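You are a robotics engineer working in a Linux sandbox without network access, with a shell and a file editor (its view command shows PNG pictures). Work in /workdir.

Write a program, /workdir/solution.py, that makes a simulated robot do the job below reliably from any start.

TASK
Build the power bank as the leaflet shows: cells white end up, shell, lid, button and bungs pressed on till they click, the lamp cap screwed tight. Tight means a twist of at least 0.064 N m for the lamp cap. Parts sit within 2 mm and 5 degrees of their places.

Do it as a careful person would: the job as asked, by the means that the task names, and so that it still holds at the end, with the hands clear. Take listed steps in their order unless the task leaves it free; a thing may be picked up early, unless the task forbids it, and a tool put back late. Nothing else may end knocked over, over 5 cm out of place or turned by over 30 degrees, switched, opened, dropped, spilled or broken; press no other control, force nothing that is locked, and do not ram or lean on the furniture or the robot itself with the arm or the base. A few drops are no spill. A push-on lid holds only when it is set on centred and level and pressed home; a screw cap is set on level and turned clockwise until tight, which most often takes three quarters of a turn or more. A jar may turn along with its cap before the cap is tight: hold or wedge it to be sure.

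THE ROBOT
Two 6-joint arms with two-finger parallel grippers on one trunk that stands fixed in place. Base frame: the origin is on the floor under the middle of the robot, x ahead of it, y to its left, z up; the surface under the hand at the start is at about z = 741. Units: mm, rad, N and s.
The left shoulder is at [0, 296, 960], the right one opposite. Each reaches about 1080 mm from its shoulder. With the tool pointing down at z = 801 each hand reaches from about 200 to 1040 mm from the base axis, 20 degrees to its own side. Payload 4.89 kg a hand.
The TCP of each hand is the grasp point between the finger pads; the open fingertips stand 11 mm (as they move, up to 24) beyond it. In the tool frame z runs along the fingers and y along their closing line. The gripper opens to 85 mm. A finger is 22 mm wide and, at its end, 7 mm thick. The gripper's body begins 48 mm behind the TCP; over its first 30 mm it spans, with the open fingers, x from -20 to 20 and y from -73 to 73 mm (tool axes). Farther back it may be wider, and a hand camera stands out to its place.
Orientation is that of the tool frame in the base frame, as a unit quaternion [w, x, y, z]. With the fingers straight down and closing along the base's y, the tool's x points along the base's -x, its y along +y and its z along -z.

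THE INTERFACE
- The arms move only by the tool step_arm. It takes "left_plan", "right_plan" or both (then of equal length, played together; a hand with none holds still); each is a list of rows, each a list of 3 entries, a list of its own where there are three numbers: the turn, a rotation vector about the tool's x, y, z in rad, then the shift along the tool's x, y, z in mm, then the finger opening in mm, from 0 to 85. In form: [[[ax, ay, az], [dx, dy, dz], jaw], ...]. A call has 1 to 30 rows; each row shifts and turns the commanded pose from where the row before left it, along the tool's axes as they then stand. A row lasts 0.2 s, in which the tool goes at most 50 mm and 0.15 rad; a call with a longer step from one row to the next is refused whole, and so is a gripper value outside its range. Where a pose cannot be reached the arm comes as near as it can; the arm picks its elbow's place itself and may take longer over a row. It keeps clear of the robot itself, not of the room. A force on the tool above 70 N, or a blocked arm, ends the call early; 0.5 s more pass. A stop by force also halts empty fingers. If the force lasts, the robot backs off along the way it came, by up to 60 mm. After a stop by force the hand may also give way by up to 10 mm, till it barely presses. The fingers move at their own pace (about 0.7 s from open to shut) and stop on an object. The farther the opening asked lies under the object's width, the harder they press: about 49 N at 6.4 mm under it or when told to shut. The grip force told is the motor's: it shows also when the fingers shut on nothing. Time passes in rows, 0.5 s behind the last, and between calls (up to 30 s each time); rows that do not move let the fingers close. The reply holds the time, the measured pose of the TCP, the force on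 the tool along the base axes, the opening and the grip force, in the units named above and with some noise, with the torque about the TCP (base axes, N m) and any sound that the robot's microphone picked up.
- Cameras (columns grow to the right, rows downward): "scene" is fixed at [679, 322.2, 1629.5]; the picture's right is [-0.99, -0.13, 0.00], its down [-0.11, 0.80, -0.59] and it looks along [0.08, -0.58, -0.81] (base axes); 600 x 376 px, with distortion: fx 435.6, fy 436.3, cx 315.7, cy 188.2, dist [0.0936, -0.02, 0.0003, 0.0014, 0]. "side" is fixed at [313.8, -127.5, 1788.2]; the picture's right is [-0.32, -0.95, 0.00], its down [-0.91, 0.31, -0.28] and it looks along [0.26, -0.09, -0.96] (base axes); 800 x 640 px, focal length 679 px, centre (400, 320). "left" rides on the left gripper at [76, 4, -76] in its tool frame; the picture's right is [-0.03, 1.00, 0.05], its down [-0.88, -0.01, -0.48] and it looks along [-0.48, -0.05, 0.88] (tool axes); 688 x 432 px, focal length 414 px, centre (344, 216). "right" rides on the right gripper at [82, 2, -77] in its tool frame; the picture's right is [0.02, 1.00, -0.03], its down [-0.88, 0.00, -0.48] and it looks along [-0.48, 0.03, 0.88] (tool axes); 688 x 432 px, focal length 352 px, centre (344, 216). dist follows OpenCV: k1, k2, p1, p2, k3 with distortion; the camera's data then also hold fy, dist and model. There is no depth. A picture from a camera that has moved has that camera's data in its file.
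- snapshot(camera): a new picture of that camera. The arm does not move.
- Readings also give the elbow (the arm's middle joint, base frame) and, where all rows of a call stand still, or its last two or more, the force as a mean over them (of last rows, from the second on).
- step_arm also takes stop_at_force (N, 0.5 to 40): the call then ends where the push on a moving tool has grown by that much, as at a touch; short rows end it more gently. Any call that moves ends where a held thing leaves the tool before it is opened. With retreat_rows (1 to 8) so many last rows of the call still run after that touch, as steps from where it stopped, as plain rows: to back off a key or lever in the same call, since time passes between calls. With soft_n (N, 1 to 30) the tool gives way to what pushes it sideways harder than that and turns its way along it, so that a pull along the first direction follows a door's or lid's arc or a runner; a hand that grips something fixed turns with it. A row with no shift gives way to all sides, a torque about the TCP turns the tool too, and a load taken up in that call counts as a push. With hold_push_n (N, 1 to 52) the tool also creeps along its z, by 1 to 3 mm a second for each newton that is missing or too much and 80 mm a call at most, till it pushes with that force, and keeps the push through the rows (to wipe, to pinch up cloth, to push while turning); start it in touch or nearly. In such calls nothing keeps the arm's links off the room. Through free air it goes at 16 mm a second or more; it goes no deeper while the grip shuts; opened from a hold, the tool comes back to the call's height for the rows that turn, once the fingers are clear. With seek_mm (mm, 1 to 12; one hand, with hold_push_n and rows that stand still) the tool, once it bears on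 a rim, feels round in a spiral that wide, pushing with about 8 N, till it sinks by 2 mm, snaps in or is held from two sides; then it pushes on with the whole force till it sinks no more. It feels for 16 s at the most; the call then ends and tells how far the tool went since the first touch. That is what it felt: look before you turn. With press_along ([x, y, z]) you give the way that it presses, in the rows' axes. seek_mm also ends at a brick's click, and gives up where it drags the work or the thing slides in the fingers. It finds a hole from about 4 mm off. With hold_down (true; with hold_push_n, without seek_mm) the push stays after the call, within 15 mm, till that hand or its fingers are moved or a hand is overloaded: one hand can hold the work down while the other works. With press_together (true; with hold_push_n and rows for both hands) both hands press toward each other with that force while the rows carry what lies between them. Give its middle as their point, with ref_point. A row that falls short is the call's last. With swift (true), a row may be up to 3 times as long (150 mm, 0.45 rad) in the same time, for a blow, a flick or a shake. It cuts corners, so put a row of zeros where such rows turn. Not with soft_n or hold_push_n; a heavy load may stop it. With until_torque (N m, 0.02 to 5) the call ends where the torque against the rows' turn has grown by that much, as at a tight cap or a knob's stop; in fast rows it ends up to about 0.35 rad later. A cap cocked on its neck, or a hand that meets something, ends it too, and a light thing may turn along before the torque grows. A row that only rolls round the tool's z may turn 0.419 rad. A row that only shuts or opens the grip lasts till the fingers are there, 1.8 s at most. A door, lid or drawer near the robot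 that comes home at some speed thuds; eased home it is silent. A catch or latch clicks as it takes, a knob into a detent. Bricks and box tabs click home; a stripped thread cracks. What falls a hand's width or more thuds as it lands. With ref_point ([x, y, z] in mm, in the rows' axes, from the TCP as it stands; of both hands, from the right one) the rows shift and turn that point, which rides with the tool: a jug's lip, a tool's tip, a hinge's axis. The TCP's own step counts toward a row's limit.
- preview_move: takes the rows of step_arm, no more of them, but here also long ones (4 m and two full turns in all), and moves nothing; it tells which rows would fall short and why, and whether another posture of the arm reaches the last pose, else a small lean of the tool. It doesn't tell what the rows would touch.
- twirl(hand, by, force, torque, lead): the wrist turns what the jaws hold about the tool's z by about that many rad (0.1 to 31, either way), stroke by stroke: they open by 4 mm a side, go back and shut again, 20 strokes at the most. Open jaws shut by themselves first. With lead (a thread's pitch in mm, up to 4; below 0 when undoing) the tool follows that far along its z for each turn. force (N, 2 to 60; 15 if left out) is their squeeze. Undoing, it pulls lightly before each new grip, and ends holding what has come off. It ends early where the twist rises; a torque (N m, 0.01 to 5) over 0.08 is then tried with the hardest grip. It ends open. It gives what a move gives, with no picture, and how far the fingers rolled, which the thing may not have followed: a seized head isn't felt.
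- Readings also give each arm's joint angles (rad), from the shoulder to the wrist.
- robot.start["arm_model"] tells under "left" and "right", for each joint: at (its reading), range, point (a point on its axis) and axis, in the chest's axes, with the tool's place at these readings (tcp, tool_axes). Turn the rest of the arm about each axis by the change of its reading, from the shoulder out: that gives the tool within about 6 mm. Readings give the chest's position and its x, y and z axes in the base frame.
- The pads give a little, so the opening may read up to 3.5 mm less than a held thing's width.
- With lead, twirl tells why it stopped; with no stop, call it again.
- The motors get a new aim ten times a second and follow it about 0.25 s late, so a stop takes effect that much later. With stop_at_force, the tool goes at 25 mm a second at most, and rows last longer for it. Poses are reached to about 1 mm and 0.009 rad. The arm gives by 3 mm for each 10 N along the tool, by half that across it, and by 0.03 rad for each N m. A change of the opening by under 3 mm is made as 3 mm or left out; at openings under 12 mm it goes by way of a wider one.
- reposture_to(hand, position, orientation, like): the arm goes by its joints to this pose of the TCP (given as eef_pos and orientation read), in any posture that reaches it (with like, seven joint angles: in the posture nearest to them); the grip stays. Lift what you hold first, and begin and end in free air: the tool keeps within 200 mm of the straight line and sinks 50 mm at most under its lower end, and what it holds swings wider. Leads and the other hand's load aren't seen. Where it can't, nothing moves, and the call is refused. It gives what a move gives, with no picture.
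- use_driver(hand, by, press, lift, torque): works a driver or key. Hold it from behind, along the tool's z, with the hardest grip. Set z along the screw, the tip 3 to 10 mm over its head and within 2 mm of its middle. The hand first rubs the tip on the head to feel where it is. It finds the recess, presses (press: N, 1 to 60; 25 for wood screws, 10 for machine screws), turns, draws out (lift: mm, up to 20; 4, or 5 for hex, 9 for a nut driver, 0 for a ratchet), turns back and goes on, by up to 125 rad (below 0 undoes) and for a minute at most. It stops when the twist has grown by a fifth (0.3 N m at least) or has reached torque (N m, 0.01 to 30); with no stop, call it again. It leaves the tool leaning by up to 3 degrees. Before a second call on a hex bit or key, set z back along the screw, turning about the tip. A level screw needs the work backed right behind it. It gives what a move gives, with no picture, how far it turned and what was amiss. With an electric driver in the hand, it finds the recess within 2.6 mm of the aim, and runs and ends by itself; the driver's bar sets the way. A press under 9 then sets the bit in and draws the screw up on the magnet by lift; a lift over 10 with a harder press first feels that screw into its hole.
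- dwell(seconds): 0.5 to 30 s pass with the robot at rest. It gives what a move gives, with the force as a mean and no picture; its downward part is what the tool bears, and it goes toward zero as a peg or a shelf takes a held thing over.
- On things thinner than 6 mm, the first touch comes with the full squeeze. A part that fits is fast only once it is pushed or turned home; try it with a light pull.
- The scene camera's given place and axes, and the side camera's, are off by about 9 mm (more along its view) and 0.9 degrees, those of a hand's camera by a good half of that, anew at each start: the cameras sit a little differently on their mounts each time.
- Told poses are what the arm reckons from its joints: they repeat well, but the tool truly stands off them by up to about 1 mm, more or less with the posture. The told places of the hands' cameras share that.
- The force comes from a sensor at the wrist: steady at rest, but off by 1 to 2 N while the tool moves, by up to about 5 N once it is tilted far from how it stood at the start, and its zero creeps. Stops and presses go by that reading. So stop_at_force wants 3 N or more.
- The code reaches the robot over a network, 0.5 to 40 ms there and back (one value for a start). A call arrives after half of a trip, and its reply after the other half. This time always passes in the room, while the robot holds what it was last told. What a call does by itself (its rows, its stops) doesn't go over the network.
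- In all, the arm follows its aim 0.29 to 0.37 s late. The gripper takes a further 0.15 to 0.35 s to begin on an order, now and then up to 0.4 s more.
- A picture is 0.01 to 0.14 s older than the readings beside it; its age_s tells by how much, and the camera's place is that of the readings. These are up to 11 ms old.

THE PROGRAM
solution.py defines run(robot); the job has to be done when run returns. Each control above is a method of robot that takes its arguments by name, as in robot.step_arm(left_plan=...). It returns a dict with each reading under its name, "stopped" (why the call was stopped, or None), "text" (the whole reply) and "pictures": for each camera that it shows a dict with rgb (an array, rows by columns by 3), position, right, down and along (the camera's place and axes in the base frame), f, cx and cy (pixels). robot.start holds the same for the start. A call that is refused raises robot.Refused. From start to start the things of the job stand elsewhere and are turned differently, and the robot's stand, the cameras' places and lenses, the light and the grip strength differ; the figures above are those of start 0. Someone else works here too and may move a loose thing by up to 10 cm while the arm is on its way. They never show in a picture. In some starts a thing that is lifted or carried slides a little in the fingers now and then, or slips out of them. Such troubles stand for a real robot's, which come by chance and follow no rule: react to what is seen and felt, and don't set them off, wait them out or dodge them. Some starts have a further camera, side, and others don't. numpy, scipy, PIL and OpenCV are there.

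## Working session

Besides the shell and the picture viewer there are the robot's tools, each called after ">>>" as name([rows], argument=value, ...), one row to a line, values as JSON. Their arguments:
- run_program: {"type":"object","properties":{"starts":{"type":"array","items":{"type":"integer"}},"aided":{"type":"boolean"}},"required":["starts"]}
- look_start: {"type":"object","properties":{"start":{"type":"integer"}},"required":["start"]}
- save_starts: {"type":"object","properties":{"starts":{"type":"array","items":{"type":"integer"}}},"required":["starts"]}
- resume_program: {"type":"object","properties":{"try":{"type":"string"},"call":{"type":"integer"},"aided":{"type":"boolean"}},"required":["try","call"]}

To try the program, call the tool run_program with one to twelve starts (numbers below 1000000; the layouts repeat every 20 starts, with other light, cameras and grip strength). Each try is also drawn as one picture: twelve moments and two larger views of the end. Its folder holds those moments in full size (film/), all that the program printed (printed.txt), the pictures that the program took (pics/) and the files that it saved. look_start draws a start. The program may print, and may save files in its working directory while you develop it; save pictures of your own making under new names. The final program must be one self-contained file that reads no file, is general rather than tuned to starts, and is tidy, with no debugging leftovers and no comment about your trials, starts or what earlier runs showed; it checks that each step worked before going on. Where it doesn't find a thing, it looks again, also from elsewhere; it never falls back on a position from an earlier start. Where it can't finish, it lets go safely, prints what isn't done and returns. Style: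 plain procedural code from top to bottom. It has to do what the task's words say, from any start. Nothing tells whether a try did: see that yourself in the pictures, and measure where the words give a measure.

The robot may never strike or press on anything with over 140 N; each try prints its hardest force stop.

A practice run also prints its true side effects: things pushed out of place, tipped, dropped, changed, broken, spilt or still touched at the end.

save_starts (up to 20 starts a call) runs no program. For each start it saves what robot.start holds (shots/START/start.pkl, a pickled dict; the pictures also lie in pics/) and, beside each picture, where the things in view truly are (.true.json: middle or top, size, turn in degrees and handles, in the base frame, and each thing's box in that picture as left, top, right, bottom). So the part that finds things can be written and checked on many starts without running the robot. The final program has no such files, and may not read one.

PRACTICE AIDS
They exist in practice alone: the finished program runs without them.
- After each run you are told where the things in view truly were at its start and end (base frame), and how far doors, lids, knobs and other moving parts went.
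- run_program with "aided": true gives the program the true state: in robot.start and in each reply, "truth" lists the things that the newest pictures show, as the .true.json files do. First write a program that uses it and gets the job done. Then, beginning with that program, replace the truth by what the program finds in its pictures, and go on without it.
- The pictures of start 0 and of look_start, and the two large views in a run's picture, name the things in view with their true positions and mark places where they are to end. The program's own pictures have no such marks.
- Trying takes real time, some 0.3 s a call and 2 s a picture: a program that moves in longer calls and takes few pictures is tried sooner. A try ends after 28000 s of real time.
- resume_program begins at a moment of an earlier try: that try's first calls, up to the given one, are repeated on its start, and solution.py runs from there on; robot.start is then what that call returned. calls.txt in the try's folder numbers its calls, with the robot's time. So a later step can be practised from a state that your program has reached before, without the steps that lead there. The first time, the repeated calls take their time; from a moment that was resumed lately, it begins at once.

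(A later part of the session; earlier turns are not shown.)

>>> run_program(starts=[260,261,262,263,264,265,266,267,268,269,270,271])

```text
start 260: the program ran to its end; ended at 2010 s after 984 calls; force stops 0; side effects: none; picture: runs/076_start260/film.png
truly, at the start (base frame, mm): purple cell middle [566.0, 39.0, 771.0], turned -180.0 degrees; purple cell middle [801.0, 46.0, 771.0], turned -39.0 degrees; purple cell middle [592.0, -69.0, 775.0], turned 75.0 degrees; purple cell middle [772.0, -109.0, 771.0], turned 72.0 degrees; purple cell middle [585.0, -105.0, 775.0], turned 30.0 degrees; purple cell middle [623.0, -113.0, 775.0], turned -60.0 degrees; purple cell middle [677.0, -108.0, 771.0], turned 151.0 degrees; purple cell middle [713.0, -169.0, 771.0], turned 116.0 degrees; fibre divider middle [855.0, -117.0, 774.0], turned -82.0 degrees; charging board middle [860.0, -157.0, 779.0], turned -82.0 degrees; cell spacer middle [939.0, 24.0, 749.0], turned -150.0 degrees; contact plate middle [805.0, -255.0, 757.0], turned -111.0 degrees; case shell middle [773.0, -500.0, 767.0], turned -93.0 degrees; case lid middle [671.0, -510.0, 749.0], turned -80.0 degrees; lamp cap middle [674.0, -616.0, 748.0], turned -78.0 degrees; button cap middle [666.0, -659.0, 746.0], turned -118.0 degrees
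truly, at the end (base frame, mm): purple cell middle [728.0, -242.0, 783.0], turned 141.0 degrees; purple cell middle [697.0, -283.0, 783.0], turned 12.0 degrees; purple cell middle [720.0, -288.0, 783.0], turned 5.0 degrees; purple cell middle [701.0, -261.0, 783.0], turned 138.0 degrees; purple cell middle [693.0, -306.0, 783.0], turned 92.0 degrees; purple cell middle [725.0, -265.0, 783.0], turned -132.0 degrees; purple cell middle [705.0, -238.0, 783.0], turned 142.0 degrees; purple cell middle [717.0, -311.0, 783.0], turned 116.0 degrees; fibre divider middle [702.0, -326.0, 781.0], turned -99.0 degrees; charging board middle [700.0, -339.0, 786.0], turned -99.0 degrees; cell spacer middle [711.0, -274.0, 813.0], turned -100.0 degrees; contact plate middle [711.0, -273.0, 819.0], turned -100.0 degrees; case shell middle [708.0, -290.0, 790.0], turned 81.0 degrees; case lid middle [708.0, -290.0, 829.0], turned -99.0 degrees; lamp cap middle [714.0, -252.0, 839.0], turned 1.0 degrees; button cap middle [707.0, -295.0, 837.0], turned -17.0 degrees
the cell slipped out of the fingers
the cell could not be reached, as the fingers met something
the cell could not be reached, as the fingers met something
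the cell could not be reached, as the fingers met something
the cell could not be reached, as the fingers met something
the cell could not be reached, as the fingers met something
the cell could not be reached, as the fingers met something
the cell could not be reached, as the fingers met something
the power bank is built

start 261: the program ran to its end; ended at 1405 s after 751 calls; force stops 0; side effects: none; picture: runs/076_start261/film.png
truly, at the start (base frame, mm): purple cell middle [625.0, 54.0, 781.0], turned -103.0 degrees; purple cell middle [854.0, -33.0, 781.0], turned -28.0 degrees; purple cell middle [734.0, -16.0, 785.0], turned -18.0 degrees; purple cell middle [778.0, -26.0, 785.0], turned -121.0 degrees; purple cell middle [724.0, -59.0, 785.0], turned 6.0 degrees; purple cell middle [768.0, -69.0, 785.0], turned -63.0 degrees; purple cell middle [638.0, -153.0, 781.0], turned -92.0 degrees; purple cell middle [710.0, -167.0, 781.0], turned 79.0 degrees; fibre divider middle [892.0, -131.0, 784.0], turned -106.0 degrees; charging board middle [879.0, -176.0, 790.0], turned -106.0 degrees; cell spacer middle [942.0, -21.0, 754.0], turned 114.0 degrees; contact plate middle [842.0, -282.0, 762.0], turned -98.0 degrees; case shell middle [834.0, -431.0, 775.0], turned -88.0 degrees; case lid middle [747.0, -608.0, 755.0], turned 67.0 degrees; lamp cap middle [648.0, -389.0, 754.0], turned 43.0 degrees; button cap middle [503.0, -506.0, 751.0], turned -89.0 degrees
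truly, at the end (base frame, mm): purple cell middle [750.0, -225.0, 794.0], turned -128.0 degrees; purple cell middle [777.0, -229.0, 794.0], turned -52.0 degrees; purple cell middle [735.0, -305.0, 794.0], turned 32.0 degrees; purple cell middle [772.0, -257.0, 794.0], turned 170.0 degrees; purple cell middle [763.0, -310.0, 794.0], turned -64.0 degrees; purple cell middle [740.0, -279.0, 794.0], turned 2.0 degrees; purple cell middle [745.0, -251.0, 794.0], turned -26.0 degrees; purple cell middle [768.0, -283.0, 794.0], turned 9.0 degrees; fibre divider middle [745.0, -327.0, 792.0], turned -100.0 degrees; charging board middle [741.0, -348.0, 798.0], turned -100.0 degrees; cell spacer middle [756.0, -267.0, 829.0], turned 80.0 degrees; contact plate middle [756.0, -267.0, 837.0], turned -100.0 degrees; case shell middle [753.0, -286.0, 802.0], turned 80.0 degrees; case lid middle [753.0, -286.0, 848.0], turned -100.0 degrees; lamp cap middle [761.0, -241.0, 860.0], turned -156.0 degrees; button cap middle [752.0, -291.0, 857.0], turned -60.0 degrees
the shell could not be reached, as the fingers met something
the power bank is built

start 262: the program ran to its end; ended at 1168 s after 641 calls; force stops 0; side effects: none; picture: runs/076_start262/film.png
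truly, at the start (base frame, mm): purple cell middle [574.0, 100.0, 772.0], turned 142.0 degrees; purple cell middle [678.0, 183.0, 776.0], turned 118.0 degrees; purple cell middle [648.0, 135.0, 776.0], turned -17.0 degrees; purple cell middle [687.0, 146.0, 776.0], turned -154.0 degrees; purple cell middle [658.0, 97.0, 776.0], turned -135.0 degrees; purple cell middle [697.0, 108.0, 776.0], turned 89.0 degrees; purple cell middle [619.0, -92.0, 772.0], turned 101.0 degrees; purple cell middle [675.0, -190.0, 772.0], turned -136.0 degrees; fibre divider middle [787.0, 94.0, 774.0], turned -88.0 degrees; charging board middle [788.0, 51.0, 779.0], turned -88.0 degrees; cell spacer middle [576.0, -326.0, 748.0], turned -63.0 degrees; contact plate middle [868.0, -96.0, 754.0], turned -93.0 degrees; case shell middle [949.0, -378.0, 767.0], turned -8.0 degrees; case lid middle [530.0, -3.0, 748.0], turned -12.0 degrees; lamp cap middle [579.0, -109.0, 747.0], turned -122.0 degrees; button cap middle [679.0, -471.0, 745.0], turned 65.0 degrees
truly, at the end (base frame, mm): purple cell middle [744.0, -45.0, 783.0], turned 122.0 degrees; purple cell middle [748.0, -70.0, 783.0], turned 41.0 degrees; purple cell middle [727.0, -97.0, 783.0], turned 22.0 degrees; purple cell middle [731.0, -121.0, 783.0], turned -115.0 degrees; purple cell middle [752.0, -93.0, 783.0], turned 160.0 degrees; purple cell middle [756.0, -117.0, 783.0], turned 24.0 degrees; purple cell middle [719.0, -49.0, 783.0], turned 110.0 degrees; purple cell middle [723.0, -74.0, 783.0], turned -51.0 degrees; fibre divider middle [746.0, -135.0, 782.0], turned -81.0 degrees; charging board middle [749.0, -152.0, 787.0], turned -81.0 degrees; cell spacer middle [738.0, -83.0, 815.0], turned 99.0 degrees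; contact plate middle [738.0, -83.0, 822.0], turned -81.0 degrees; case shell middle [740.0, -100.0, 791.0], turned -80.0 degrees; case lid middle [740.0, -100.0, 832.0], turned -80.0 degrees; lamp cap middle [733.0, -60.0, 843.0], turned 64.0 degrees; button cap middle [741.0, -105.0, 841.0], turned 130.0 degrees
the power bank is built

start 263: the program ran to its end; ended at 1290 s after 720 calls; force stops 0; side effects: none; picture: runs/076_start263/film.png
truly, at the start (base frame, mm): purple cell middle [615.0, 6.0, 768.0], turned -133.0 degrees; purple cell middle [713.0, 159.0, 772.0], turned -131.0 degrees; purple cell middle [688.0, 109.0, 772.0], turned -10.0 degrees; purple cell middle [726.0, 123.0, 772.0], turned 142.0 degrees; purple cell middle [702.0, 73.0, 772.0], turned 138.0 degrees; purple cell middle [739.0, 87.0, 772.0], turned -111.0 degrees; purple cell middle [715.0, 37.0, 772.0], turned 68.0 degrees; purple cell middle [858.0, -101.0, 768.0], turned -61.0 degrees; fibre divider middle [858.0, 32.0, 770.0], turned -101.0 degrees; charging board middle [850.0, -9.0, 776.0], turned -101.0 degrees; cell spacer middle [912.0, -158.0, 755.0], turned 103.0 degrees; contact plate middle [875.0, 169.0, 742.0], turned 16.0 degrees; case shell middle [842.0, -465.0, 763.0], turned 84.0 degrees; case lid middle [609.0, -198.0, 745.0], turned -70.0 degrees; lamp cap middle [760.0, -399.0, 744.0], turned 153.0 degrees; button cap middle [864.0, -201.0, 742.0], turned -84.0 degrees
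truly, at the end (base frame, mm): purple cell middle [771.0, -121.0, 779.0], turned -162.0 degrees; purple cell middle [747.0, -169.0, 779.0], turned -116.0 degrees; purple cell middle [772.0, -145.0, 779.0], turned -100.0 degrees; purple cell middle [772.0, -168.0, 779.0], turned 69.0 degrees; purple cell middle [773.0, -193.0, 779.0], turned 61.0 degrees; purple cell middle [747.0, -146.0, 779.0], turned -79.0 degrees; purple cell middle [748.0, -193.0, 779.0], turned 99.0 degrees; purple cell middle [746.0, -121.0, 779.0], turned -63.0 degrees; fibre divider middle [760.0, -209.0, 778.0], turned -89.0 degrees; charging board middle [761.0, -227.0, 783.0], turned -89.0 degrees; cell spacer middle [760.0, -157.0, 811.0], turned -89.0 degrees; contact plate middle [759.0, -157.0, 817.0], turned -89.0 degrees; case shell middle [760.0, -174.0, 787.0], turned 91.0 degrees; case lid middle [760.0, -174.0, 828.0], turned -89.0 degrees; lamp cap middle [759.0, -133.0, 838.0], turned 140.0 degrees; button cap middle [760.0, -178.0, 836.0], turned -139.0 degrees
the cap is no longer between the fingers
the power bank is built

start 264: the program ran to its end; ended at 1260 s after 674 calls; force stops 0; side effects: none; picture: runs/076_start264/film.png
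truly, at the start (base frame, mm): purple cell middle [702.0, 195.0, 765.0], turned 48.0 degrees; purple cell middle [816.0, 46.0, 765.0], turned 61.0 degrees; purple cell middle [553.0, 37.0, 769.0], turned 29.0 degrees; purple cell middle [748.0, 103.0, 765.0], turned -115.0 degrees; purple cell middle [543.0, -3.0, 769.0], turned 179.0 degrees; purple cell middle [584.0, -14.0, 769.0], turned -139.0 degrees; purple cell middle [585.0, -203.0, 765.0], turned 175.0 degrees; purple cell middle [748.0, -178.0, 765.0], turned -99.0 degrees; fibre divider middle [710.0, 27.0, 768.0], turned -90.0 degrees; charging board middle [710.0, -18.0, 773.0], turned -90.0 degrees; cell spacer middle [539.0, -275.0, 740.0], turned -4.0 degrees; contact plate middle [820.0, -119.0, 747.0], turned 80.0 degrees; case shell middle [800.0, -463.0, 773.0], turned -97.0 degrees; case lid middle [860.0, 145.0, 740.0], turned 17.0 degrees; lamp cap middle [632.0, -356.0, 740.0], turned -64.0 degrees; button cap middle [578.0, -551.0, 737.0], turned -121.0 degrees
truly, at the end (base frame, mm): purple cell middle [697.0, -199.0, 777.0], turned -17.0 degrees; purple cell middle [700.0, -122.0, 777.0], turned -3.0 degrees; purple cell middle [672.0, -146.0, 777.0], turned -58.0 degrees; purple cell middle [674.0, -121.0, 777.0], turned 161.0 degrees; purple cell middle [699.0, -148.0, 777.0], turned 144.0 degrees; purple cell middle [697.0, -174.0, 777.0], turned 113.0 degrees; purple cell middle [670.0, -198.0, 777.0], turned -27.0 degrees; fibre divider middle [682.0, -217.0, 776.0], turned -92.0 degrees; charging board middle [681.0, -233.0, 781.0], turned -93.0 degrees; cell spacer middle [685.0, -160.0, 810.0], turned 87.0 degrees; contact plate middle [685.0, -160.0, 818.0], turned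 87.0 degrees; case shell middle [684.0, -178.0, 785.0], turned 87.0 degrees; case lid middle [684.0, -178.0, 829.0], turned -92.0 degrees; lamp cap middle [686.0, -135.0, 840.0], turned -8.0 degrees; button cap middle [684.0, -183.0, 837.0], turned -24.0 degrees; port bung middle [669.0, -234.0, 834.0], turned -93.0 degrees
the lid slipped out of the fingers
the cap is no longer between the fingers
the power bank is built

start 265: the program ran to its end; ended at 1344 s after 749 calls; force stops 0; side effects: none; picture: runs/076_start265/film.png
truly, at the start (base frame, mm): purple cell middle [714.0, 306.0, 762.0], turned -166.0 degrees; purple cell middle [688.0, 238.0, 765.0], turned -35.0 degrees; purple cell middle [557.0, 201.0, 762.0], turned -11.0 degrees; purple cell middle [684.0, 201.0, 765.0], turned 165.0 degrees; purple cell middle [642.0, 167.0, 765.0], turned 19.0 degrees; purple cell middle [681.0, 164.0, 765.0], turned 92.0 degrees; purple cell middle [638.0, 130.0, 765.0], turned -78.0 degrees; purple cell middle [616.0, 25.0, 762.0], turned 175.0 degrees; fibre divider middle [821.0, 196.0, 764.0], turned -109.0 degrees; charging board middle [808.0, 158.0, 769.0], turned -109.0 degrees; cell spacer middle [887.0, 381.0, 739.0], turned -166.0 degrees; contact plate middle [905.0, -2.0, 746.0], turned -92.0 degrees; case shell middle [938.0, -204.0, 757.0], turned 136.0 degrees; case lid middle [836.0, -290.0, 739.0], turned -84.0 degrees; lamp cap middle [702.0, -201.0, 738.0], turned -85.0 degrees; button cap middle [1014.0, -312.0, 736.0], turned -40.0 degrees
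truly, at the end (base frame, mm): purple cell middle [774.0, -26.0, 773.0], turned -77.0 degrees; purple cell middle [751.0, -31.0, 773.0], turned 24.0 degrees; purple cell middle [757.0, 42.0, 773.0], turned -41.0 degrees; purple cell middle [739.0, 13.0, 773.0], turned -136.0 degrees; purple cell middle [745.0, -10.0, 773.0], turned 78.0 degrees; purple cell middle [763.0, 19.0, 773.0], turned 31.0 degrees; purple cell middle [769.0, -3.0, 773.0], turned -139.0 degrees; purple cell middle [734.0, 36.0, 773.0], turned 174.0 degrees; fibre divider middle [766.0, -47.0, 771.0], turned 104.0 degrees; charging board middle [771.0, -64.0, 776.0], turned 104.0 degrees; cell spacer middle [754.0, 5.0, 803.0], turned -76.0 degrees; contact plate middle [754.0, 5.0, 810.0], turned 104.0 degrees; case shell middle [758.0, -11.0, 780.0], turned 104.0 degrees; case lid middle [758.0, -11.0, 820.0], turned -76.0 degrees; lamp cap middle [749.0, 27.0, 830.0], turned -36.0 degrees; button cap middle [759.0, -15.0, 828.0], turned -152.0 degrees
the power bank is built

start 266: the program ran to its end; ended at 1163 s after 622 calls; force stops 0; side effects: none; picture: runs/076_start266/film.png
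truly, at the start (base frame, mm): purple cell middle [751.0, -100.0, 776.0], turned -141.0 degrees; purple cell middle [653.0, -47.0, 780.0], turned -66.0 degrees; purple cell middle [605.0, -75.0, 780.0], turned -50.0 degrees; purple cell middle [644.0, -85.0, 780.0], turned 102.0 degrees; purple cell middle [595.0, -112.0, 780.0], turned -2.0 degrees; purple cell middle [635.0, -122.0, 780.0], turned 59.0 degrees; purple cell middle [586.0, -150.0, 780.0], turned 61.0 degrees; purple cell middle [823.0, -224.0, 776.0], turned -80.0 degrees; fibre divider middle [804.0, -123.0, 779.0], turned -113.0 degrees; charging board middle [787.0, -162.0, 784.0], turned -113.0 degrees; cell spacer middle [770.0, 10.0, 753.0], turned 86.0 degrees; contact plate middle [856.0, -317.0, 759.0], turned -120.0 degrees; case shell middle [800.0, -548.0, 771.0], turned 143.0 degrees; case lid middle [541.0, -302.0, 753.0], turned 6.0 degrees; lamp cap middle [578.0, -395.0, 752.0], turned -77.0 degrees; button cap middle [660.0, -422.0, 750.0], turned -112.0 degrees
truly, at the end (base frame, mm): purple cell middle [719.0, -267.0, 788.0], turned -153.0 degrees; purple cell middle [733.0, -319.0, 788.0], turned -138.0 degrees; purple cell middle [713.0, -290.0, 788.0], turned -2.0 degrees; purple cell middle [703.0, -337.0, 788.0], turned 150.0 degrees; purple cell middle [738.0, -296.0, 788.0], turned -74.0 degrees; purple cell middle [728.0, -342.0, 788.0], turned -13.0 degrees; purple cell middle [708.0, -313.0, 788.0], turned 124.0 degrees; purple cell middle [743.0, -273.0, 788.0], turned -91.0 degrees; fibre divider middle [712.0, -355.0, 786.0], turned -102.0 degrees; charging board middle [709.0, -372.0, 791.0], turned -102.0 degrees; cell spacer middle [723.0, -305.0, 819.0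], turned 77.0 degrees; contact plate middle [723.0, -304.0, 826.0], turned -102.0 degrees; case shell middle [720.0, -321.0, 795.0], turned 78.0 degrees; case lid middle [720.0, -321.0, 836.0], turned -102.0 degrees; lamp cap middle [728.0, -282.0, 847.0], turned -133.0 degrees; button cap middle [719.0, -326.0, 844.0], turned -137.0 degrees
the power bank is built

start 267: the program ran to its end; ended at 1257 s after 692 calls; force stops 0; side effects: none; picture: runs/076_start267/film.png
truly, at the start (base frame, mm): purple cell middle [646.0, -33.0, 769.0], turned -105.0 degrees; purple cell middle [632.0, -104.0, 773.0], turned 138.0 degrees; purple cell middle [587.0, -132.0, 773.0], turned -158.0 degrees; purple cell middle [624.0, -141.0, 773.0], turned 52.0 degrees; purple cell middle [579.0, -168.0, 773.0], turned -146.0 degrees; purple cell middle [617.0, -177.0, 773.0], turned 5.0 degrees; purple cell middle [571.0, -205.0, 773.0], turned 114.0 degrees; purple cell middle [519.0, -297.0, 769.0], turned 156.0 degrees; fibre divider middle [708.0, -198.0, 772.0], turned -100.0 degrees; charging board middle [701.0, -238.0, 777.0], turned -100.0 degrees; cell spacer middle [436.0, -190.0, 747.0], turned -80.0 degrees; contact plate middle [714.0, -420.0, 754.0], turned -99.0 degrees; case shell middle [610.0, -655.0, 776.0], turned -97.0 degrees; case lid middle [381.0, -343.0, 747.0], turned -153.0 degrees; lamp cap middle [613.0, -526.0, 746.0], turned -144.0 degrees; button cap middle [696.0, -421.0, 744.0], turned -121.0 degrees
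truly, at the end (base frame, mm): purple cell middle [616.0, -334.0, 781.0], turned -131.0 degrees; purple cell middle [590.0, -353.0, 781.0], turned 31.0 degrees; purple cell middle [611.0, -379.0, 781.0], turned 137.0 degrees; purple cell middle [614.0, -356.0, 781.0], turned -15.0 degrees; purple cell middle [584.0, -399.0, 781.0], turned 106.0 degrees; purple cell middle [587.0, -376.0, 781.0], turned -106.0 degrees; purple cell middle [608.0, -402.0, 781.0], turned 45.0 degrees; purple cell middle [593.0, -330.0, 781.0], turned 148.0 degrees; fibre divider middle [594.0, -419.0, 779.0], turned 83.0 degrees; charging board middle [592.0, -435.0, 784.0], turned 83.0 degrees; cell spacer middle [600.0, -366.0, 811.0], turned 83.0 degrees; contact plate middle [600.0, -366.0, 817.0], turned -97.0 degrees; case shell middle [599.0, -382.0, 787.0], turned -97.0 degrees; case lid middle [599.0, -382.0, 827.0], turned -97.0 degrees; lamp cap middle [603.0, -344.0, 837.0], turned -172.0 degrees; button cap middle [598.0, -387.0, 835.0], turned -58.0 degrees
the power bank is built

start 268: the program ran to its end; ended at 1297 s after 671 calls; force stops 0; side effects: none; picture: runs/076_start268/film.png
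truly, at the start (base frame, mm): purple cell middle [492.0, 132.0, 769.0], turned -62.0 degrees; purple cell middle [727.0, 173.0, 773.0], turned -170.0 degrees; purple cell middle [687.0, 136.0, 773.0], turned 14.0 degrees; purple cell middle [727.0, 136.0, 773.0], turned -81.0 degrees; purple cell middle [687.0, 99.0, 773.0], turned -151.0 degrees; purple cell middle [726.0, 98.0, 773.0], turned 125.0 degrees; purple cell middle [668.0, -6.0, 769.0], turned -156.0 degrees; purple cell middle [671.0, -143.0, 769.0], turned -123.0 degrees; fibre divider middle [850.0, 47.0, 772.0], turned -113.0 degrees; charging board middle [834.0, 9.0, 777.0], turned -113.0 degrees; cell spacer middle [846.0, -138.0, 756.0], turned 95.0 degrees; contact plate middle [831.0, 161.0, 744.0], turned 166.0 degrees; case shell middle [938.0, -462.0, 765.0], turned 121.0 degrees; case lid middle [769.0, -329.0, 747.0], turned -171.0 degrees; lamp cap middle [655.0, -320.0, 746.0], turned 13.0 degrees; button cap middle [597.0, -186.0, 744.0], turned -101.0 degrees
truly, at the end (base frame, mm): purple cell middle [770.0, -102.0, 781.0], turned -105.0 degrees; purple cell middle [770.0, -126.0, 781.0], turned 126.0 degrees; purple cell middle [747.0, -150.0, 781.0], turned 57.0 degrees; purple cell middle [770.0, -149.0, 781.0], turned -155.0 degrees; purple cell middle [747.0, -173.0, 781.0], turned -90.0 degrees; purple cell middle [771.0, -172.0, 781.0], turned 51.0 degrees; purple cell middle [746.0, -126.0, 781.0], turned -96.0 degrees; purple cell middle [746.0, -102.0, 781.0], turned -122.0 degrees; fibre divider middle [759.0, -190.0, 779.0], turned -90.0 degrees; charging board middle [759.0, -208.0, 784.0], turned -89.0 degrees; cell spacer middle [758.0, -138.0, 811.0], turned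 91.0 degrees; contact plate middle [758.0, -137.0, 818.0], turned 91.0 degrees; case shell middle [758.0, -154.0, 788.0], turned -89.0 degrees; case lid middle [758.0, -154.0, 828.0], turned -89.0 degrees; lamp cap middle [758.0, -115.0, 838.0], turned -92.0 degrees; button cap middle [759.0, -159.0, 836.0], turned -99.0 degrees
the power bank is built

start 269: the program ran to its end; ended at 1284 s after 705 calls; force stops 0; side effects: none; picture: runs/076_start269/film.png
truly, at the start (base frame, mm): purple cell middle [526.0, 116.0, 779.0], turned -6.0 degrees; purple cell middle [672.0, -9.0, 779.0], turned -26.0 degrees; purple cell middle [521.0, 3.0, 783.0], turned 7.0 degrees; purple cell middle [559.0, 19.0, 783.0], turned 172.0 degrees; purple cell middle [537.0, -34.0, 783.0], turned 117.0 degrees; purple cell middle [575.0, -17.0, 783.0], turned -79.0 degrees; purple cell middle [496.0, -246.0, 779.0], turned 127.0 degrees; purple cell middle [561.0, -148.0, 779.0], turned -15.0 degrees; fibre divider middle [774.0, -43.0, 781.0], turned -71.0 degrees; charging board middle [789.0, -84.0, 787.0], turned -71.0 degrees; cell spacer middle [760.0, -345.0, 765.0], turned 92.0 degrees; contact plate middle [752.0, 60.0, 752.0], turned -115.0 degrees; case shell middle [757.0, -501.0, 786.0], turned -101.0 degrees; case lid middle [558.0, -409.0, 755.0], turned -40.0 degrees; lamp cap middle [845.0, -569.0, 754.0], turned 161.0 degrees; button cap middle [561.0, -255.0, 751.0], turned 115.0 degrees
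truly, at the end (base frame, mm): purple cell middle [648.0, -208.0, 791.0], turned -106.0 degrees; purple cell middle [622.0, -206.0, 791.0], turned 30.0 degrees; purple cell middle [618.0, -257.0, 791.0], turned 33.0 degrees; purple cell middle [620.0, -232.0, 791.0], turned -162.0 degrees; purple cell middle [644.0, -258.0, 791.0], turned 35.0 degrees; purple cell middle [646.0, -234.0, 791.0], turned -156.0 degrees; purple cell middle [649.0, -184.0, 791.0], turned 122.0 degrees; purple cell middle [624.0, -182.0, 791.0], turned -19.0 degrees; fibre divider middle [630.0, -275.0, 789.0], turned 86.0 degrees; charging board middle [628.0, -293.0, 795.0], turned 85.0 degrees; cell spacer middle [633.0, -220.0, 823.0], turned -94.0 degrees; contact plate middle [634.0, -220.0, 830.0], turned -94.0 degrees; case shell middle [632.0, -238.0, 798.0], turned 86.0 degrees; case lid middle [632.0, -238.0, 841.0], turned -94.0 degrees; lamp cap middle [636.0, -196.0, 852.0], turned 97.0 degrees; button cap middle [632.0, -243.0, 849.0], turned 121.0 degrees
the cell slipped out of the fingers
the spacer slipped out of the fingers
the power bank is built

start 270: the program ran to its end; ended at 1243 s after 714 calls; force stops 0; side effects: none; picture: runs/076_start270/film.png
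truly, at the start (base frame, mm): purple cell middle [549.0, -40.0, 772.0], turned 24.0 degrees; purple cell middle [742.0, 62.0, 777.0], turned 165.0 degrees; purple cell middle [684.0, 49.0, 777.0], turned -58.0 degrees; purple cell middle [721.0, 27.0, 777.0], turned -160.0 degrees; purple cell middle [663.0, 14.0, 777.0], turned 18.0 degrees; purple cell middle [700.0, -8.0, 777.0], turned 76.0 degrees; purple cell middle [642.0, -21.0, 777.0], turned 175.0 degrees; purple cell middle [844.0, -361.0, 772.0], turned 64.0 degrees; fibre divider middle [794.0, -50.0, 775.0], turned -98.0 degrees; charging board middle [788.0, -94.0, 781.0], turned -98.0 degrees; cell spacer middle [851.0, -212.0, 758.0], turned 86.0 degrees; contact plate middle [905.0, 94.0, 744.0], turned 163.0 degrees; case shell middle [856.0, -528.0, 767.0], turned 105.0 degrees; case lid middle [724.0, -408.0, 748.0], turned 0.0 degrees; lamp cap middle [713.0, -599.0, 747.0], turned -56.0 degrees; button cap middle [713.0, -532.0, 744.0], turned -135.0 degrees
truly, at the end (base frame, mm): purple cell middle [734.0, -197.0, 785.0], turned -56.0 degrees; purple cell middle [737.0, -172.0, 785.0], turned 130.0 degrees; purple cell middle [732.0, -223.0, 785.0], turned 120.0 degrees; purple cell middle [708.0, -195.0, 785.0], turned 73.0 degrees; purple cell middle [730.0, -248.0, 785.0], turned -4.0 degrees; purple cell middle [704.0, -245.0, 785.0], turned -130.0 degrees; purple cell middle [705.0, -220.0, 785.0], turned 149.0 degrees; fibre divider middle [715.0, -263.0, 783.0], turned -95.0 degrees; charging board middle [713.0, -281.0, 789.0], turned -95.0 degrees; cell spacer middle [720.0, -208.0, 818.0], turned 85.0 degrees; contact plate middle [720.0, -208.0, 825.0], turned 85.0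 degrees; case shell middle [718.0, -226.0, 792.0], turned -95.0 degrees; case lid middle [718.0, -226.0, 836.0], turned -95.0 degrees; lamp cap middle [722.0, -183.0, 847.0], turned 26.0 degrees; button cap middle [718.0, -231.0, 845.0], turned 175.0 degrees; port bung middle [702.0, -282.0, 841.0], turned 85.0 degrees
the cap is no longer between the fingers
the power bank is built

start 271: the program ran to its end; ended at 1818 s after 940 calls; force stops 0; side effects: none; picture: runs/076_start271/film.png
truly, at the start (base frame, mm): purple cell middle [558.0, 91.0, 782.0], turned -24.0 degrees; purple cell middle [769.0, 255.0, 786.0], turned -85.0 degrees; purple cell middle [729.0, 211.0, 786.0], turned -33.0 degrees; purple cell middle [772.0, 214.0, 786.0], turned 40.0 degrees; purple cell middle [732.0, 169.0, 786.0], turned 165.0 degrees; purple cell middle [776.0, 172.0, 786.0], turned 143.0 degrees; purple cell middle [675.0, -192.0, 782.0], turned -59.0 degrees; purple cell middle [768.0, -220.0, 782.0], turned 53.0 degrees; fibre divider middle [875.0, 164.0, 784.0], turned -114.0 degrees; charging board middle [856.0, 123.0, 790.0], turned -114.0 degrees; cell spacer middle [621.0, -20.0, 756.0], turned -99.0 degrees; contact plate middle [927.0, -118.0, 763.0], turned -78.0 degrees; case shell middle [1081.0, -331.0, 776.0], turned 28.0 degrees; case lid middle [899.0, -358.0, 757.0], turned -73.0 degrees; lamp cap middle [672.0, -346.0, 756.0], turned -62.0 degrees; button cap middle [737.0, -80.0, 753.0], turned 123.0 degrees
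truly, at the end (base frame, mm): purple cell middle [789.0, -6.0, 794.0], turned -31.0 degrees; purple cell middle [825.0, -80.0, 794.0], turned -3.0 degrees; purple cell middle [795.0, -57.0, 794.0], turned 34.0 degrees; purple cell middle [799.0, -83.0, 794.0], turned 91.0 degrees; purple cell middle [819.0, -28.0, 794.0], turned 134.0 degrees; purple cell middle [822.0, -54.0, 794.0], turned 30.0 degrees; purple cell middle [792.0, -32.0, 794.0], turned 23.0 degrees; purple cell middle [815.0, -2.0, 794.0], turned 63.0 degrees; fibre divider middle [814.0, -102.0, 793.0], turned 97.0 degrees; charging board middle [817.0, -121.0, 798.0], turned 97.0 degrees; cell spacer middle [807.0, -43.0, 828.0], turned -83.0 degrees; contact plate middle [807.0, -42.0, 836.0], turned 98.0 degrees; case shell middle [809.0, -61.0, 802.0], turned 97.0 degrees; case lid middle [809.0, -61.0, 847.0], turned -82.0 degrees; lamp cap middle [804.0, -18.0, 858.0], turned -20.0 degrees; button cap middle [810.0, -66.0, 856.0], turned -139.0 degrees
the spacer slipped out of the fingers
the plate is no longer between the fingers
the plate slipped out of the fingers
the button is not where it was seen
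the bung slipped out of the fingers
the power bank is built
```

View /workdir/runs/076_start271/film.png

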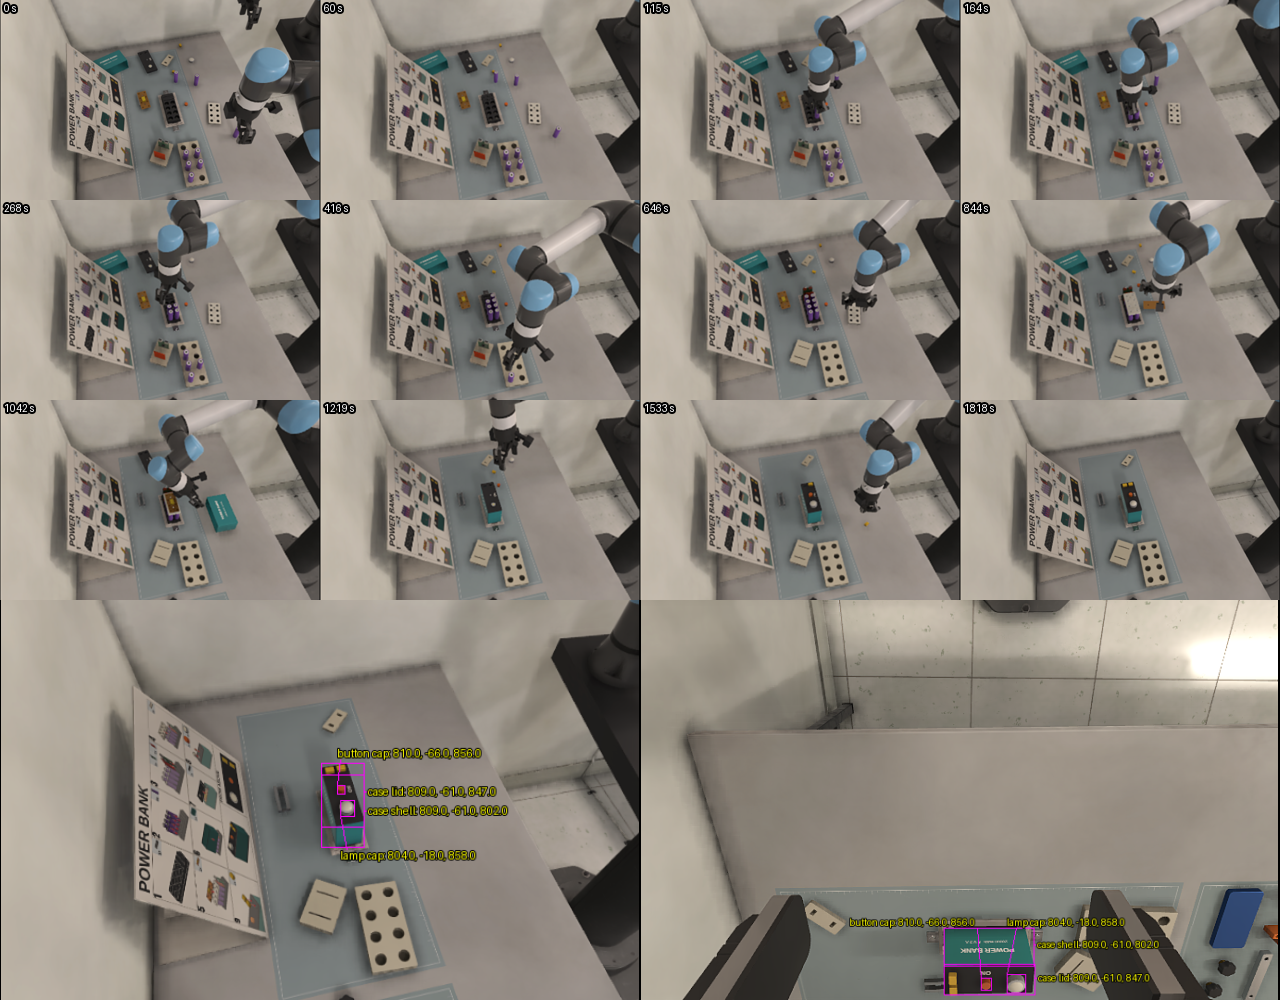

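```bash
cd /workdir/runs/076_start271; ls film; ls pics | sort -n | tail -8; tail -30 calls.txt | cut -c1-200; cat /workdir/dev/fin.py | head -40
```

```text
00_0s.png
01_60s.png
02_115s.png
03_164s.png
04_268s.png
05_416s.png
06_646s.png
07_844s.png
08_1042s.png
09_1219s.png
10_1533s.png
11_1818s.png
971_right.json
971_right.png
973_right.json
973_right.png
984_right.json
984_right.png
989_right.json
989_right.png
911 1777.8 s step_arm
912 1778.6 s step_arm
913 1779.4 s step_arm
914 1780.3 s step_arm
915 1781.1 s step_arm
916 1781.9 s step_arm
917 1782.7 s step_arm
918 1783.6 s step_arm
919 1785.8 s step_arm
920 1785.8 s snapshot
921 1787.2 s step_arm
922 1788.9 s step_arm
923 1793.1 s step_arm
924 1793.1 s snapshot
925 1795.2 s step_arm
926 1796.0 s step_arm
927 1796.9 s step_arm
928 1797.7 s step_arm
929 1798.5 s step_arm
930 1799.3 s step_arm
931 1800.2 s step_arm
932 1801.0 s step_arm
933 1802.7 s step_arm
934 1804.5 s step_arm
935 1806.3 s step_arm
936 1808.1 s step_arm
937 1810.0 s step_arm
938 1811.2 s step_arm
939 1812.8 s step_arm
940 1817.7 s step_arm
# fin.py RUN : end state against nominal places, from the last truth
exec(open('/workdir/dev/w.py').read())
for d in sorted(glob.glob(f'/workdir/runs/{int(sys.argv[1]):03d}_*')):
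    for n in nums(d)[::-1]:
        p=pickle.load(open(f'{d}/v{n:04d}.pkl','rb'))
        if p['truth'] and len(p['truth'])>=16: break
    use(p['state']); s=STATE['scale']; T={}
    for t in p['truth']: T.setdefault(NAMES.get(t['name']),[]).append(t)
    H=fitted('holder')[0]['pose'].copy()
    loc=lambda k:apply(invert(H),[t['centre'] for t in T[k]]).mean(0)
    o=(loc('shell')+loc('lid')+2*(loc('cell')-[CELLS_X*s,0,0]))/4; o[2]=loc('cell')[2]-32.5*s
    nom=dict(divider=(38,0,31),board=(56,0,36.5),spacer=(CELLS_X,0,65),plate=(CELLS_X,0,72),shell=(0,0,40),lid=(0,0,82.5),button=(4.7,0,90.8),cap=(NECK_X,0,93.5))
    print(d[-3:],round(s,2),*[f"{k} {(loc(k)-o-np.array(v)*s).round(1)[[0,2]]}" for k,v in nom.items()])
```

```bash
cd /workdir/dev; cat > ends.py <<'E'
import sys,glob,cv2,numpy as np
ims=[]
for d in sorted(glob.glob(f'/workdir/runs/{int(sys.argv[1]):03d}_*')):
    f=cv2.imread(d+'/film.png'); big=f[600:,:640]
    m=(big[...,0]>230)&(big[...,1]<40)&(big[...,2]>230)
    im=cv2.imread(sorted(glob.glob(d+'/film/*.png'))[-1]); k=im.shape[1]/640
    ys,xs=np.nonzero(m); x,y=np.median(xs)*k,np.median(ys)*k; r=55*k
    M=np.array([[160/r,0,160-x*160/r],[0,160/r,160-y*160/r]])
    c=cv2.warpAffine(im,M,(320,320),flags=cv2.INTER_CUBIC); cv2.putText(c,d[-3:],(4,18),0,.6,(0,0,255),2); ims.append(c)
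while len(ims)%4: ims.append(ims[0]*0)
cv2.imwrite('v.png',np.vstack([np.hstack(ims[i:i+4]) for i in range(0,len(ims),4)]))
E
python3 ends.py 76; cat > g31.py <<'E'
import numpy as np
# divider, board, spacer, plate, shell, lid, cap, button ; lid yaw ; cell z ; cell z at start (table), button z at start
D={260:([702,-326,781],[700,-339,786],[711,-274,813],[711,-273,819],[708,-290,790],[708,-290,829],[714,-252,839],[707,-295,837],-99.3,783),
261:([745,-327,792],[741,-348,798],[756,-267,829],[756,-267,837],[753,-286,802],[753,-286,848],[761,-241,860],[752,-291,857],-100,794),
262:([746,-135,782],[749,-152,787],[738,-83,815],[738,-83,822],[740,-100,791],[740,-100,832],[733,-60,843],[741,-105,841],-80.6,783),
263:([760,-209,778],[761,-227,783],[760,-157,811],[759,-157,817],[760,-174,787],[760,-174,828],[759,-133,838],[760,-178,836],-89,779),
264:([682,-217,776],[681,-233,781],[685,-160,810],[685,-160,818],[684,-178,785],[684,-178,829],[686,-135,840],[684,-183,837],-92.6,777),
265:([766,-47,771],[771,-64,776],[754,5,803],[754,5,810],[758,-11,780],[758,-11,820],[749,27,830],[759,-15,828],-76,773),
266:([712,-355,786],[709,-372,791],[723,-305,819],[723,-304,826],[720,-321,795],[720,-321,836],[728,-282,847],[719,-326,844],-102.2,788),
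267:([594,-419,779],[592,-435,784],[600,-366,811],[600,-366,817],[599,-382,787],[599,-382,827],[603,-344,837],[598,-387,835],-97,781),
268:([759,-190,779],[759,-208,784],[758,-138,811],[758,-137,818],[758,-154,788],[758,-154,828],[758,-115,838],[759,-159,836],-89.2,781),
269:([630,-275,789],[628,-293,795],[633,-220,823],[634,-220,830],[632,-238,798],[632,-238,841],[636,-196,852],[632,-243,849],-94.2,791),
270:([715,-263,783],[713,-281,789],[720,-208,818],[720,-208,825],[718,-226,792],[718,-226,836],[722,-183,847],[718,-231,845],-95,785),
271:([814,-102,793],[817,-121,798],[807,-43,828],[807,-42,836],[809,-61,802],[809,-61,847],[804,-18,858],[810,-66,856],-82.6,794)}
nom=np.array([(38,0,31),(56,0,36.5),(-17.25,0,65.5),(-17.25,0,72.5),(0,0,40),(0,0,82.8),(-42.2,0,93.7),(4.7,0,91.2)])
print('divider board spacer plate shell lid cap button')
for k,v in D.items():
    P=np.array(v[:8],float); a=np.radians(v[8]); R=np.array([[np.cos(a),-np.sin(a),0],[np.sin(a),np.cos(a),0],[0,0,1]])
    L=P@R; A=L[2:]-L[2:].mean(0); N=nom[2:]-nom[2:].mean(0); s=(A*N).sum()/(N*N).sum()
    E=L-L[2:].mean(0)-s*(nom-nom[2:].mean(0))
    print(k,round(s,3),np.linalg.norm(E,axis=1).round(1),E[:2,0].round(1))
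E
python3 g31.py
```

```text
divider board spacer plate shell lid cap button
260 0.921 [1.6 1.9 0.5 1.4 0.4 0.1 0.6 0.9] [ 1.6 -1.8]
261 1.082 [1.  2.9 0.5 0.4 0.4 0.2 0.3 0.2] [0.8 2.7]
262 0.973 [1.5 1.8 0.8 0.7 0.4 0.4 0.7 0.7] [-1.5 -1.8]
263 0.961 [1.3 0.6 0.4 1.  0.6 0.5 0.3 0.3] [-1.2 -0.5]
264 1.026 [0.7 2.4 0.9 0.3 0.4 0.4 0.4 0.3] [ 0.1 -2.3]
265 0.933 [1.9 2.5 0.7 0.3 0.2 0.3 0.6 0.4] [1.5 2.4]
266 0.96 [1.8 1.9 0.5 0.9 0.3 0.3 0.8 0.5] [-1.7 -1.7]
267 0.926 [1.9 1.3 0.6 0.6 0.6 0.6 0.6 0.6] [1.9 1.3]
268 0.937 [0.5 1.5 0.6 0.9 0.4 0.4 0.5 0.9] [0.3 1.5]
269 1.006 [1.2 1.4 0.9 0.8 0.5 0.4 0.8 0.5] [-1.  -1.1]
270 1.03 [2.  2.5 0.4 0.5 0.3 0.3 0.3 0.5] [-2.  -2.4]
271 1.045 [1.8 2.1 0.7 1.1 0.3 0.4 0.9 0.5] [1.6 2.1]
```

View /workdir/dev/v.png

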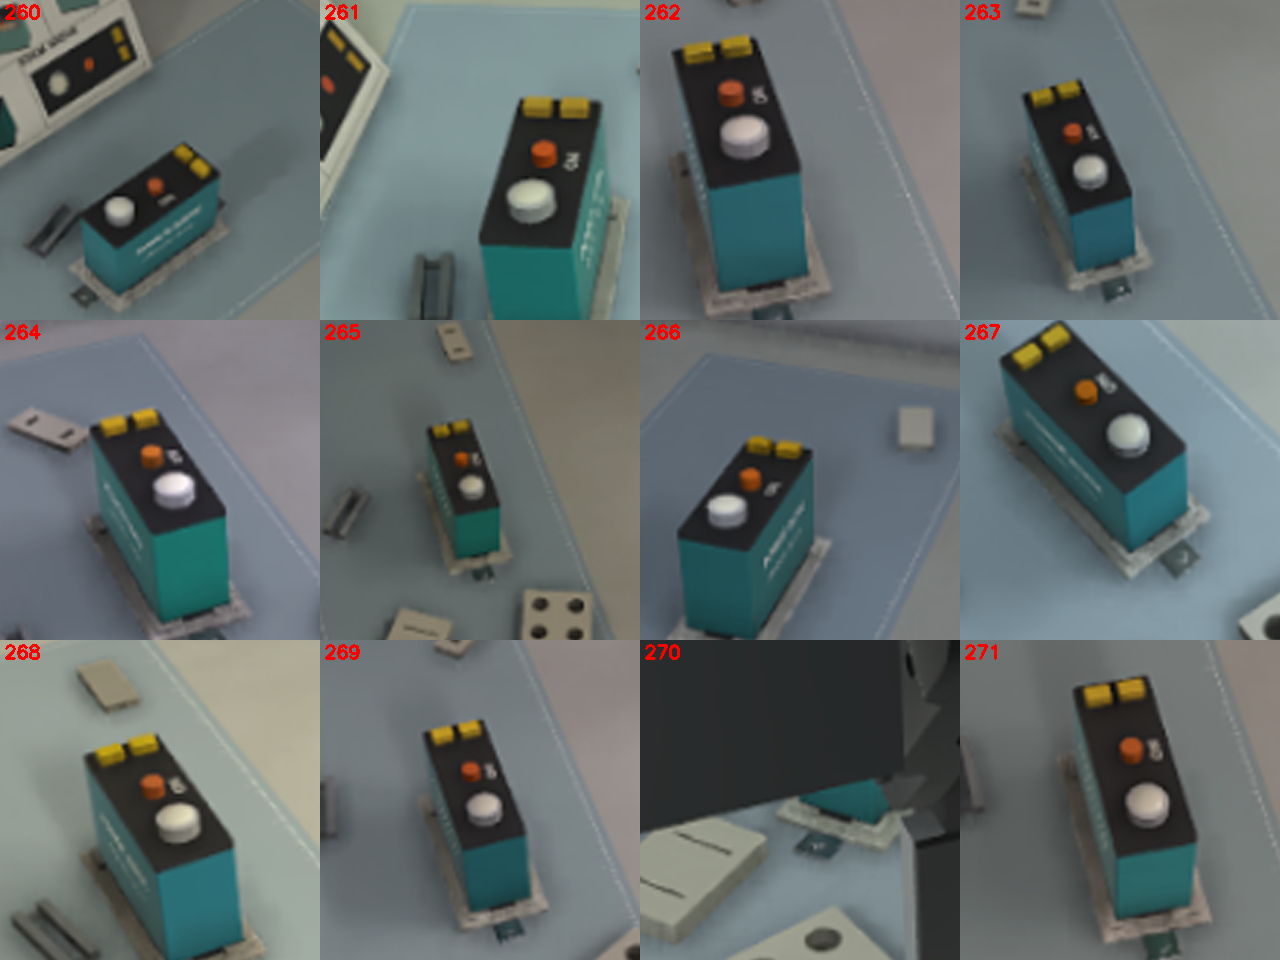

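```bash
cd /workdir/dev; python3 -c "
import cv2
f=cv2.imread('/workdir/runs/076_start270/film.png'); cv2.imwrite('v2.png',f[600:])"; ls ../runs/076_start260/pics | grep png | sort -n | sed 's/_right.png//;s/_left.png/L/' | head -130 | tr '\n' ' '; cat pp.py
```

```text
000L 000 000_scene.png 000_side.png 005 008 010 013 015 018 020 023 025 028 030 033 035 040L 042L 045L 047L 050L 052L 058 060 071 076 083 086 088 091 103 108 123 125 127 130 142 146 154 157 159 161 168 172 181 184 186 188 200 205 208 210 213 215 218 220 222 225 229 233 242 244 247 249 260 265 278 281 283 285 289 294 303 305 308 310 312 328 330 332 335 337 339 342 344 347 349 357 359 361 365 367 369 371 373 376 378 393 395 397 401 403 405 407 409 412 414 429 431 433 437 439 441 443 445 448 450 465 467 469 472 475 477 479 481 484 486 501 503 # pp.py run start cols scale n...: the program's own pictures -> v.png
import glob,cv2,numpy as np,sys
r,s,cols,sc=sys.argv[1:5]; cols=int(cols); ims=[]
for n in sys.argv[5:]:
    f=glob.glob(f'/workdir/runs/{int(r):03d}_start{s}/pics/{int(n):03d}_*.png')[0]
    im=cv2.imread(f); cv2.putText(im,n,(5,20),0,.7,(0,0,255),2); ims.append(cv2.resize(im,None,fx=float(sc),fy=float(sc),interpolation=cv2.INTER_AREA))
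while len(ims)%cols: ims.append(ims[0]*0)
cv2.imwrite('/workdir/dev/v.png',np.vstack([np.hstack(ims[j:j+cols]) for j in range(0,len(ims),cols)]))
```

View /workdir/dev/v2.png

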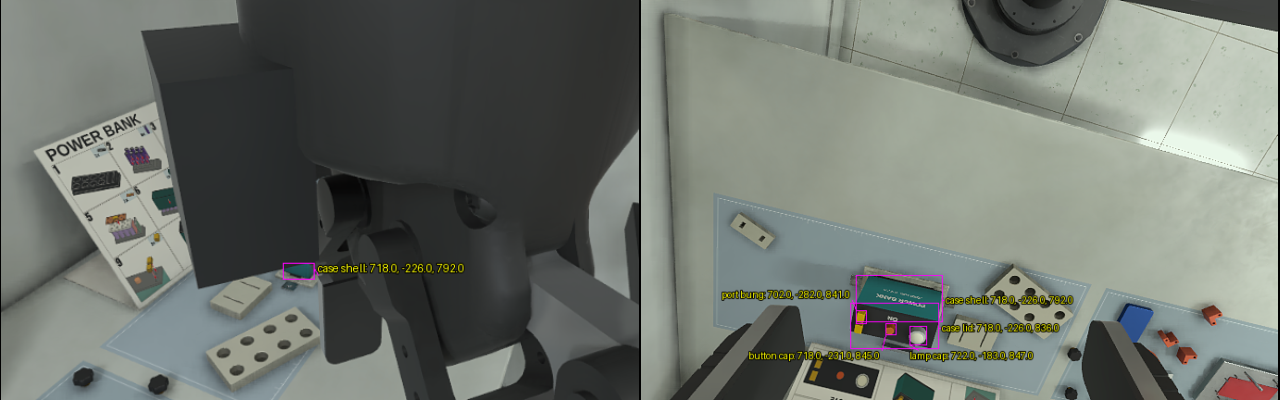

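```bash
cd /workdir/dev; python3 pp.py 76 260 4 0.48 308 310 312 328 330 332 335 337 342 347 349 357 359 361 365 367 376 378 393 412
```

```text
(no output)
```

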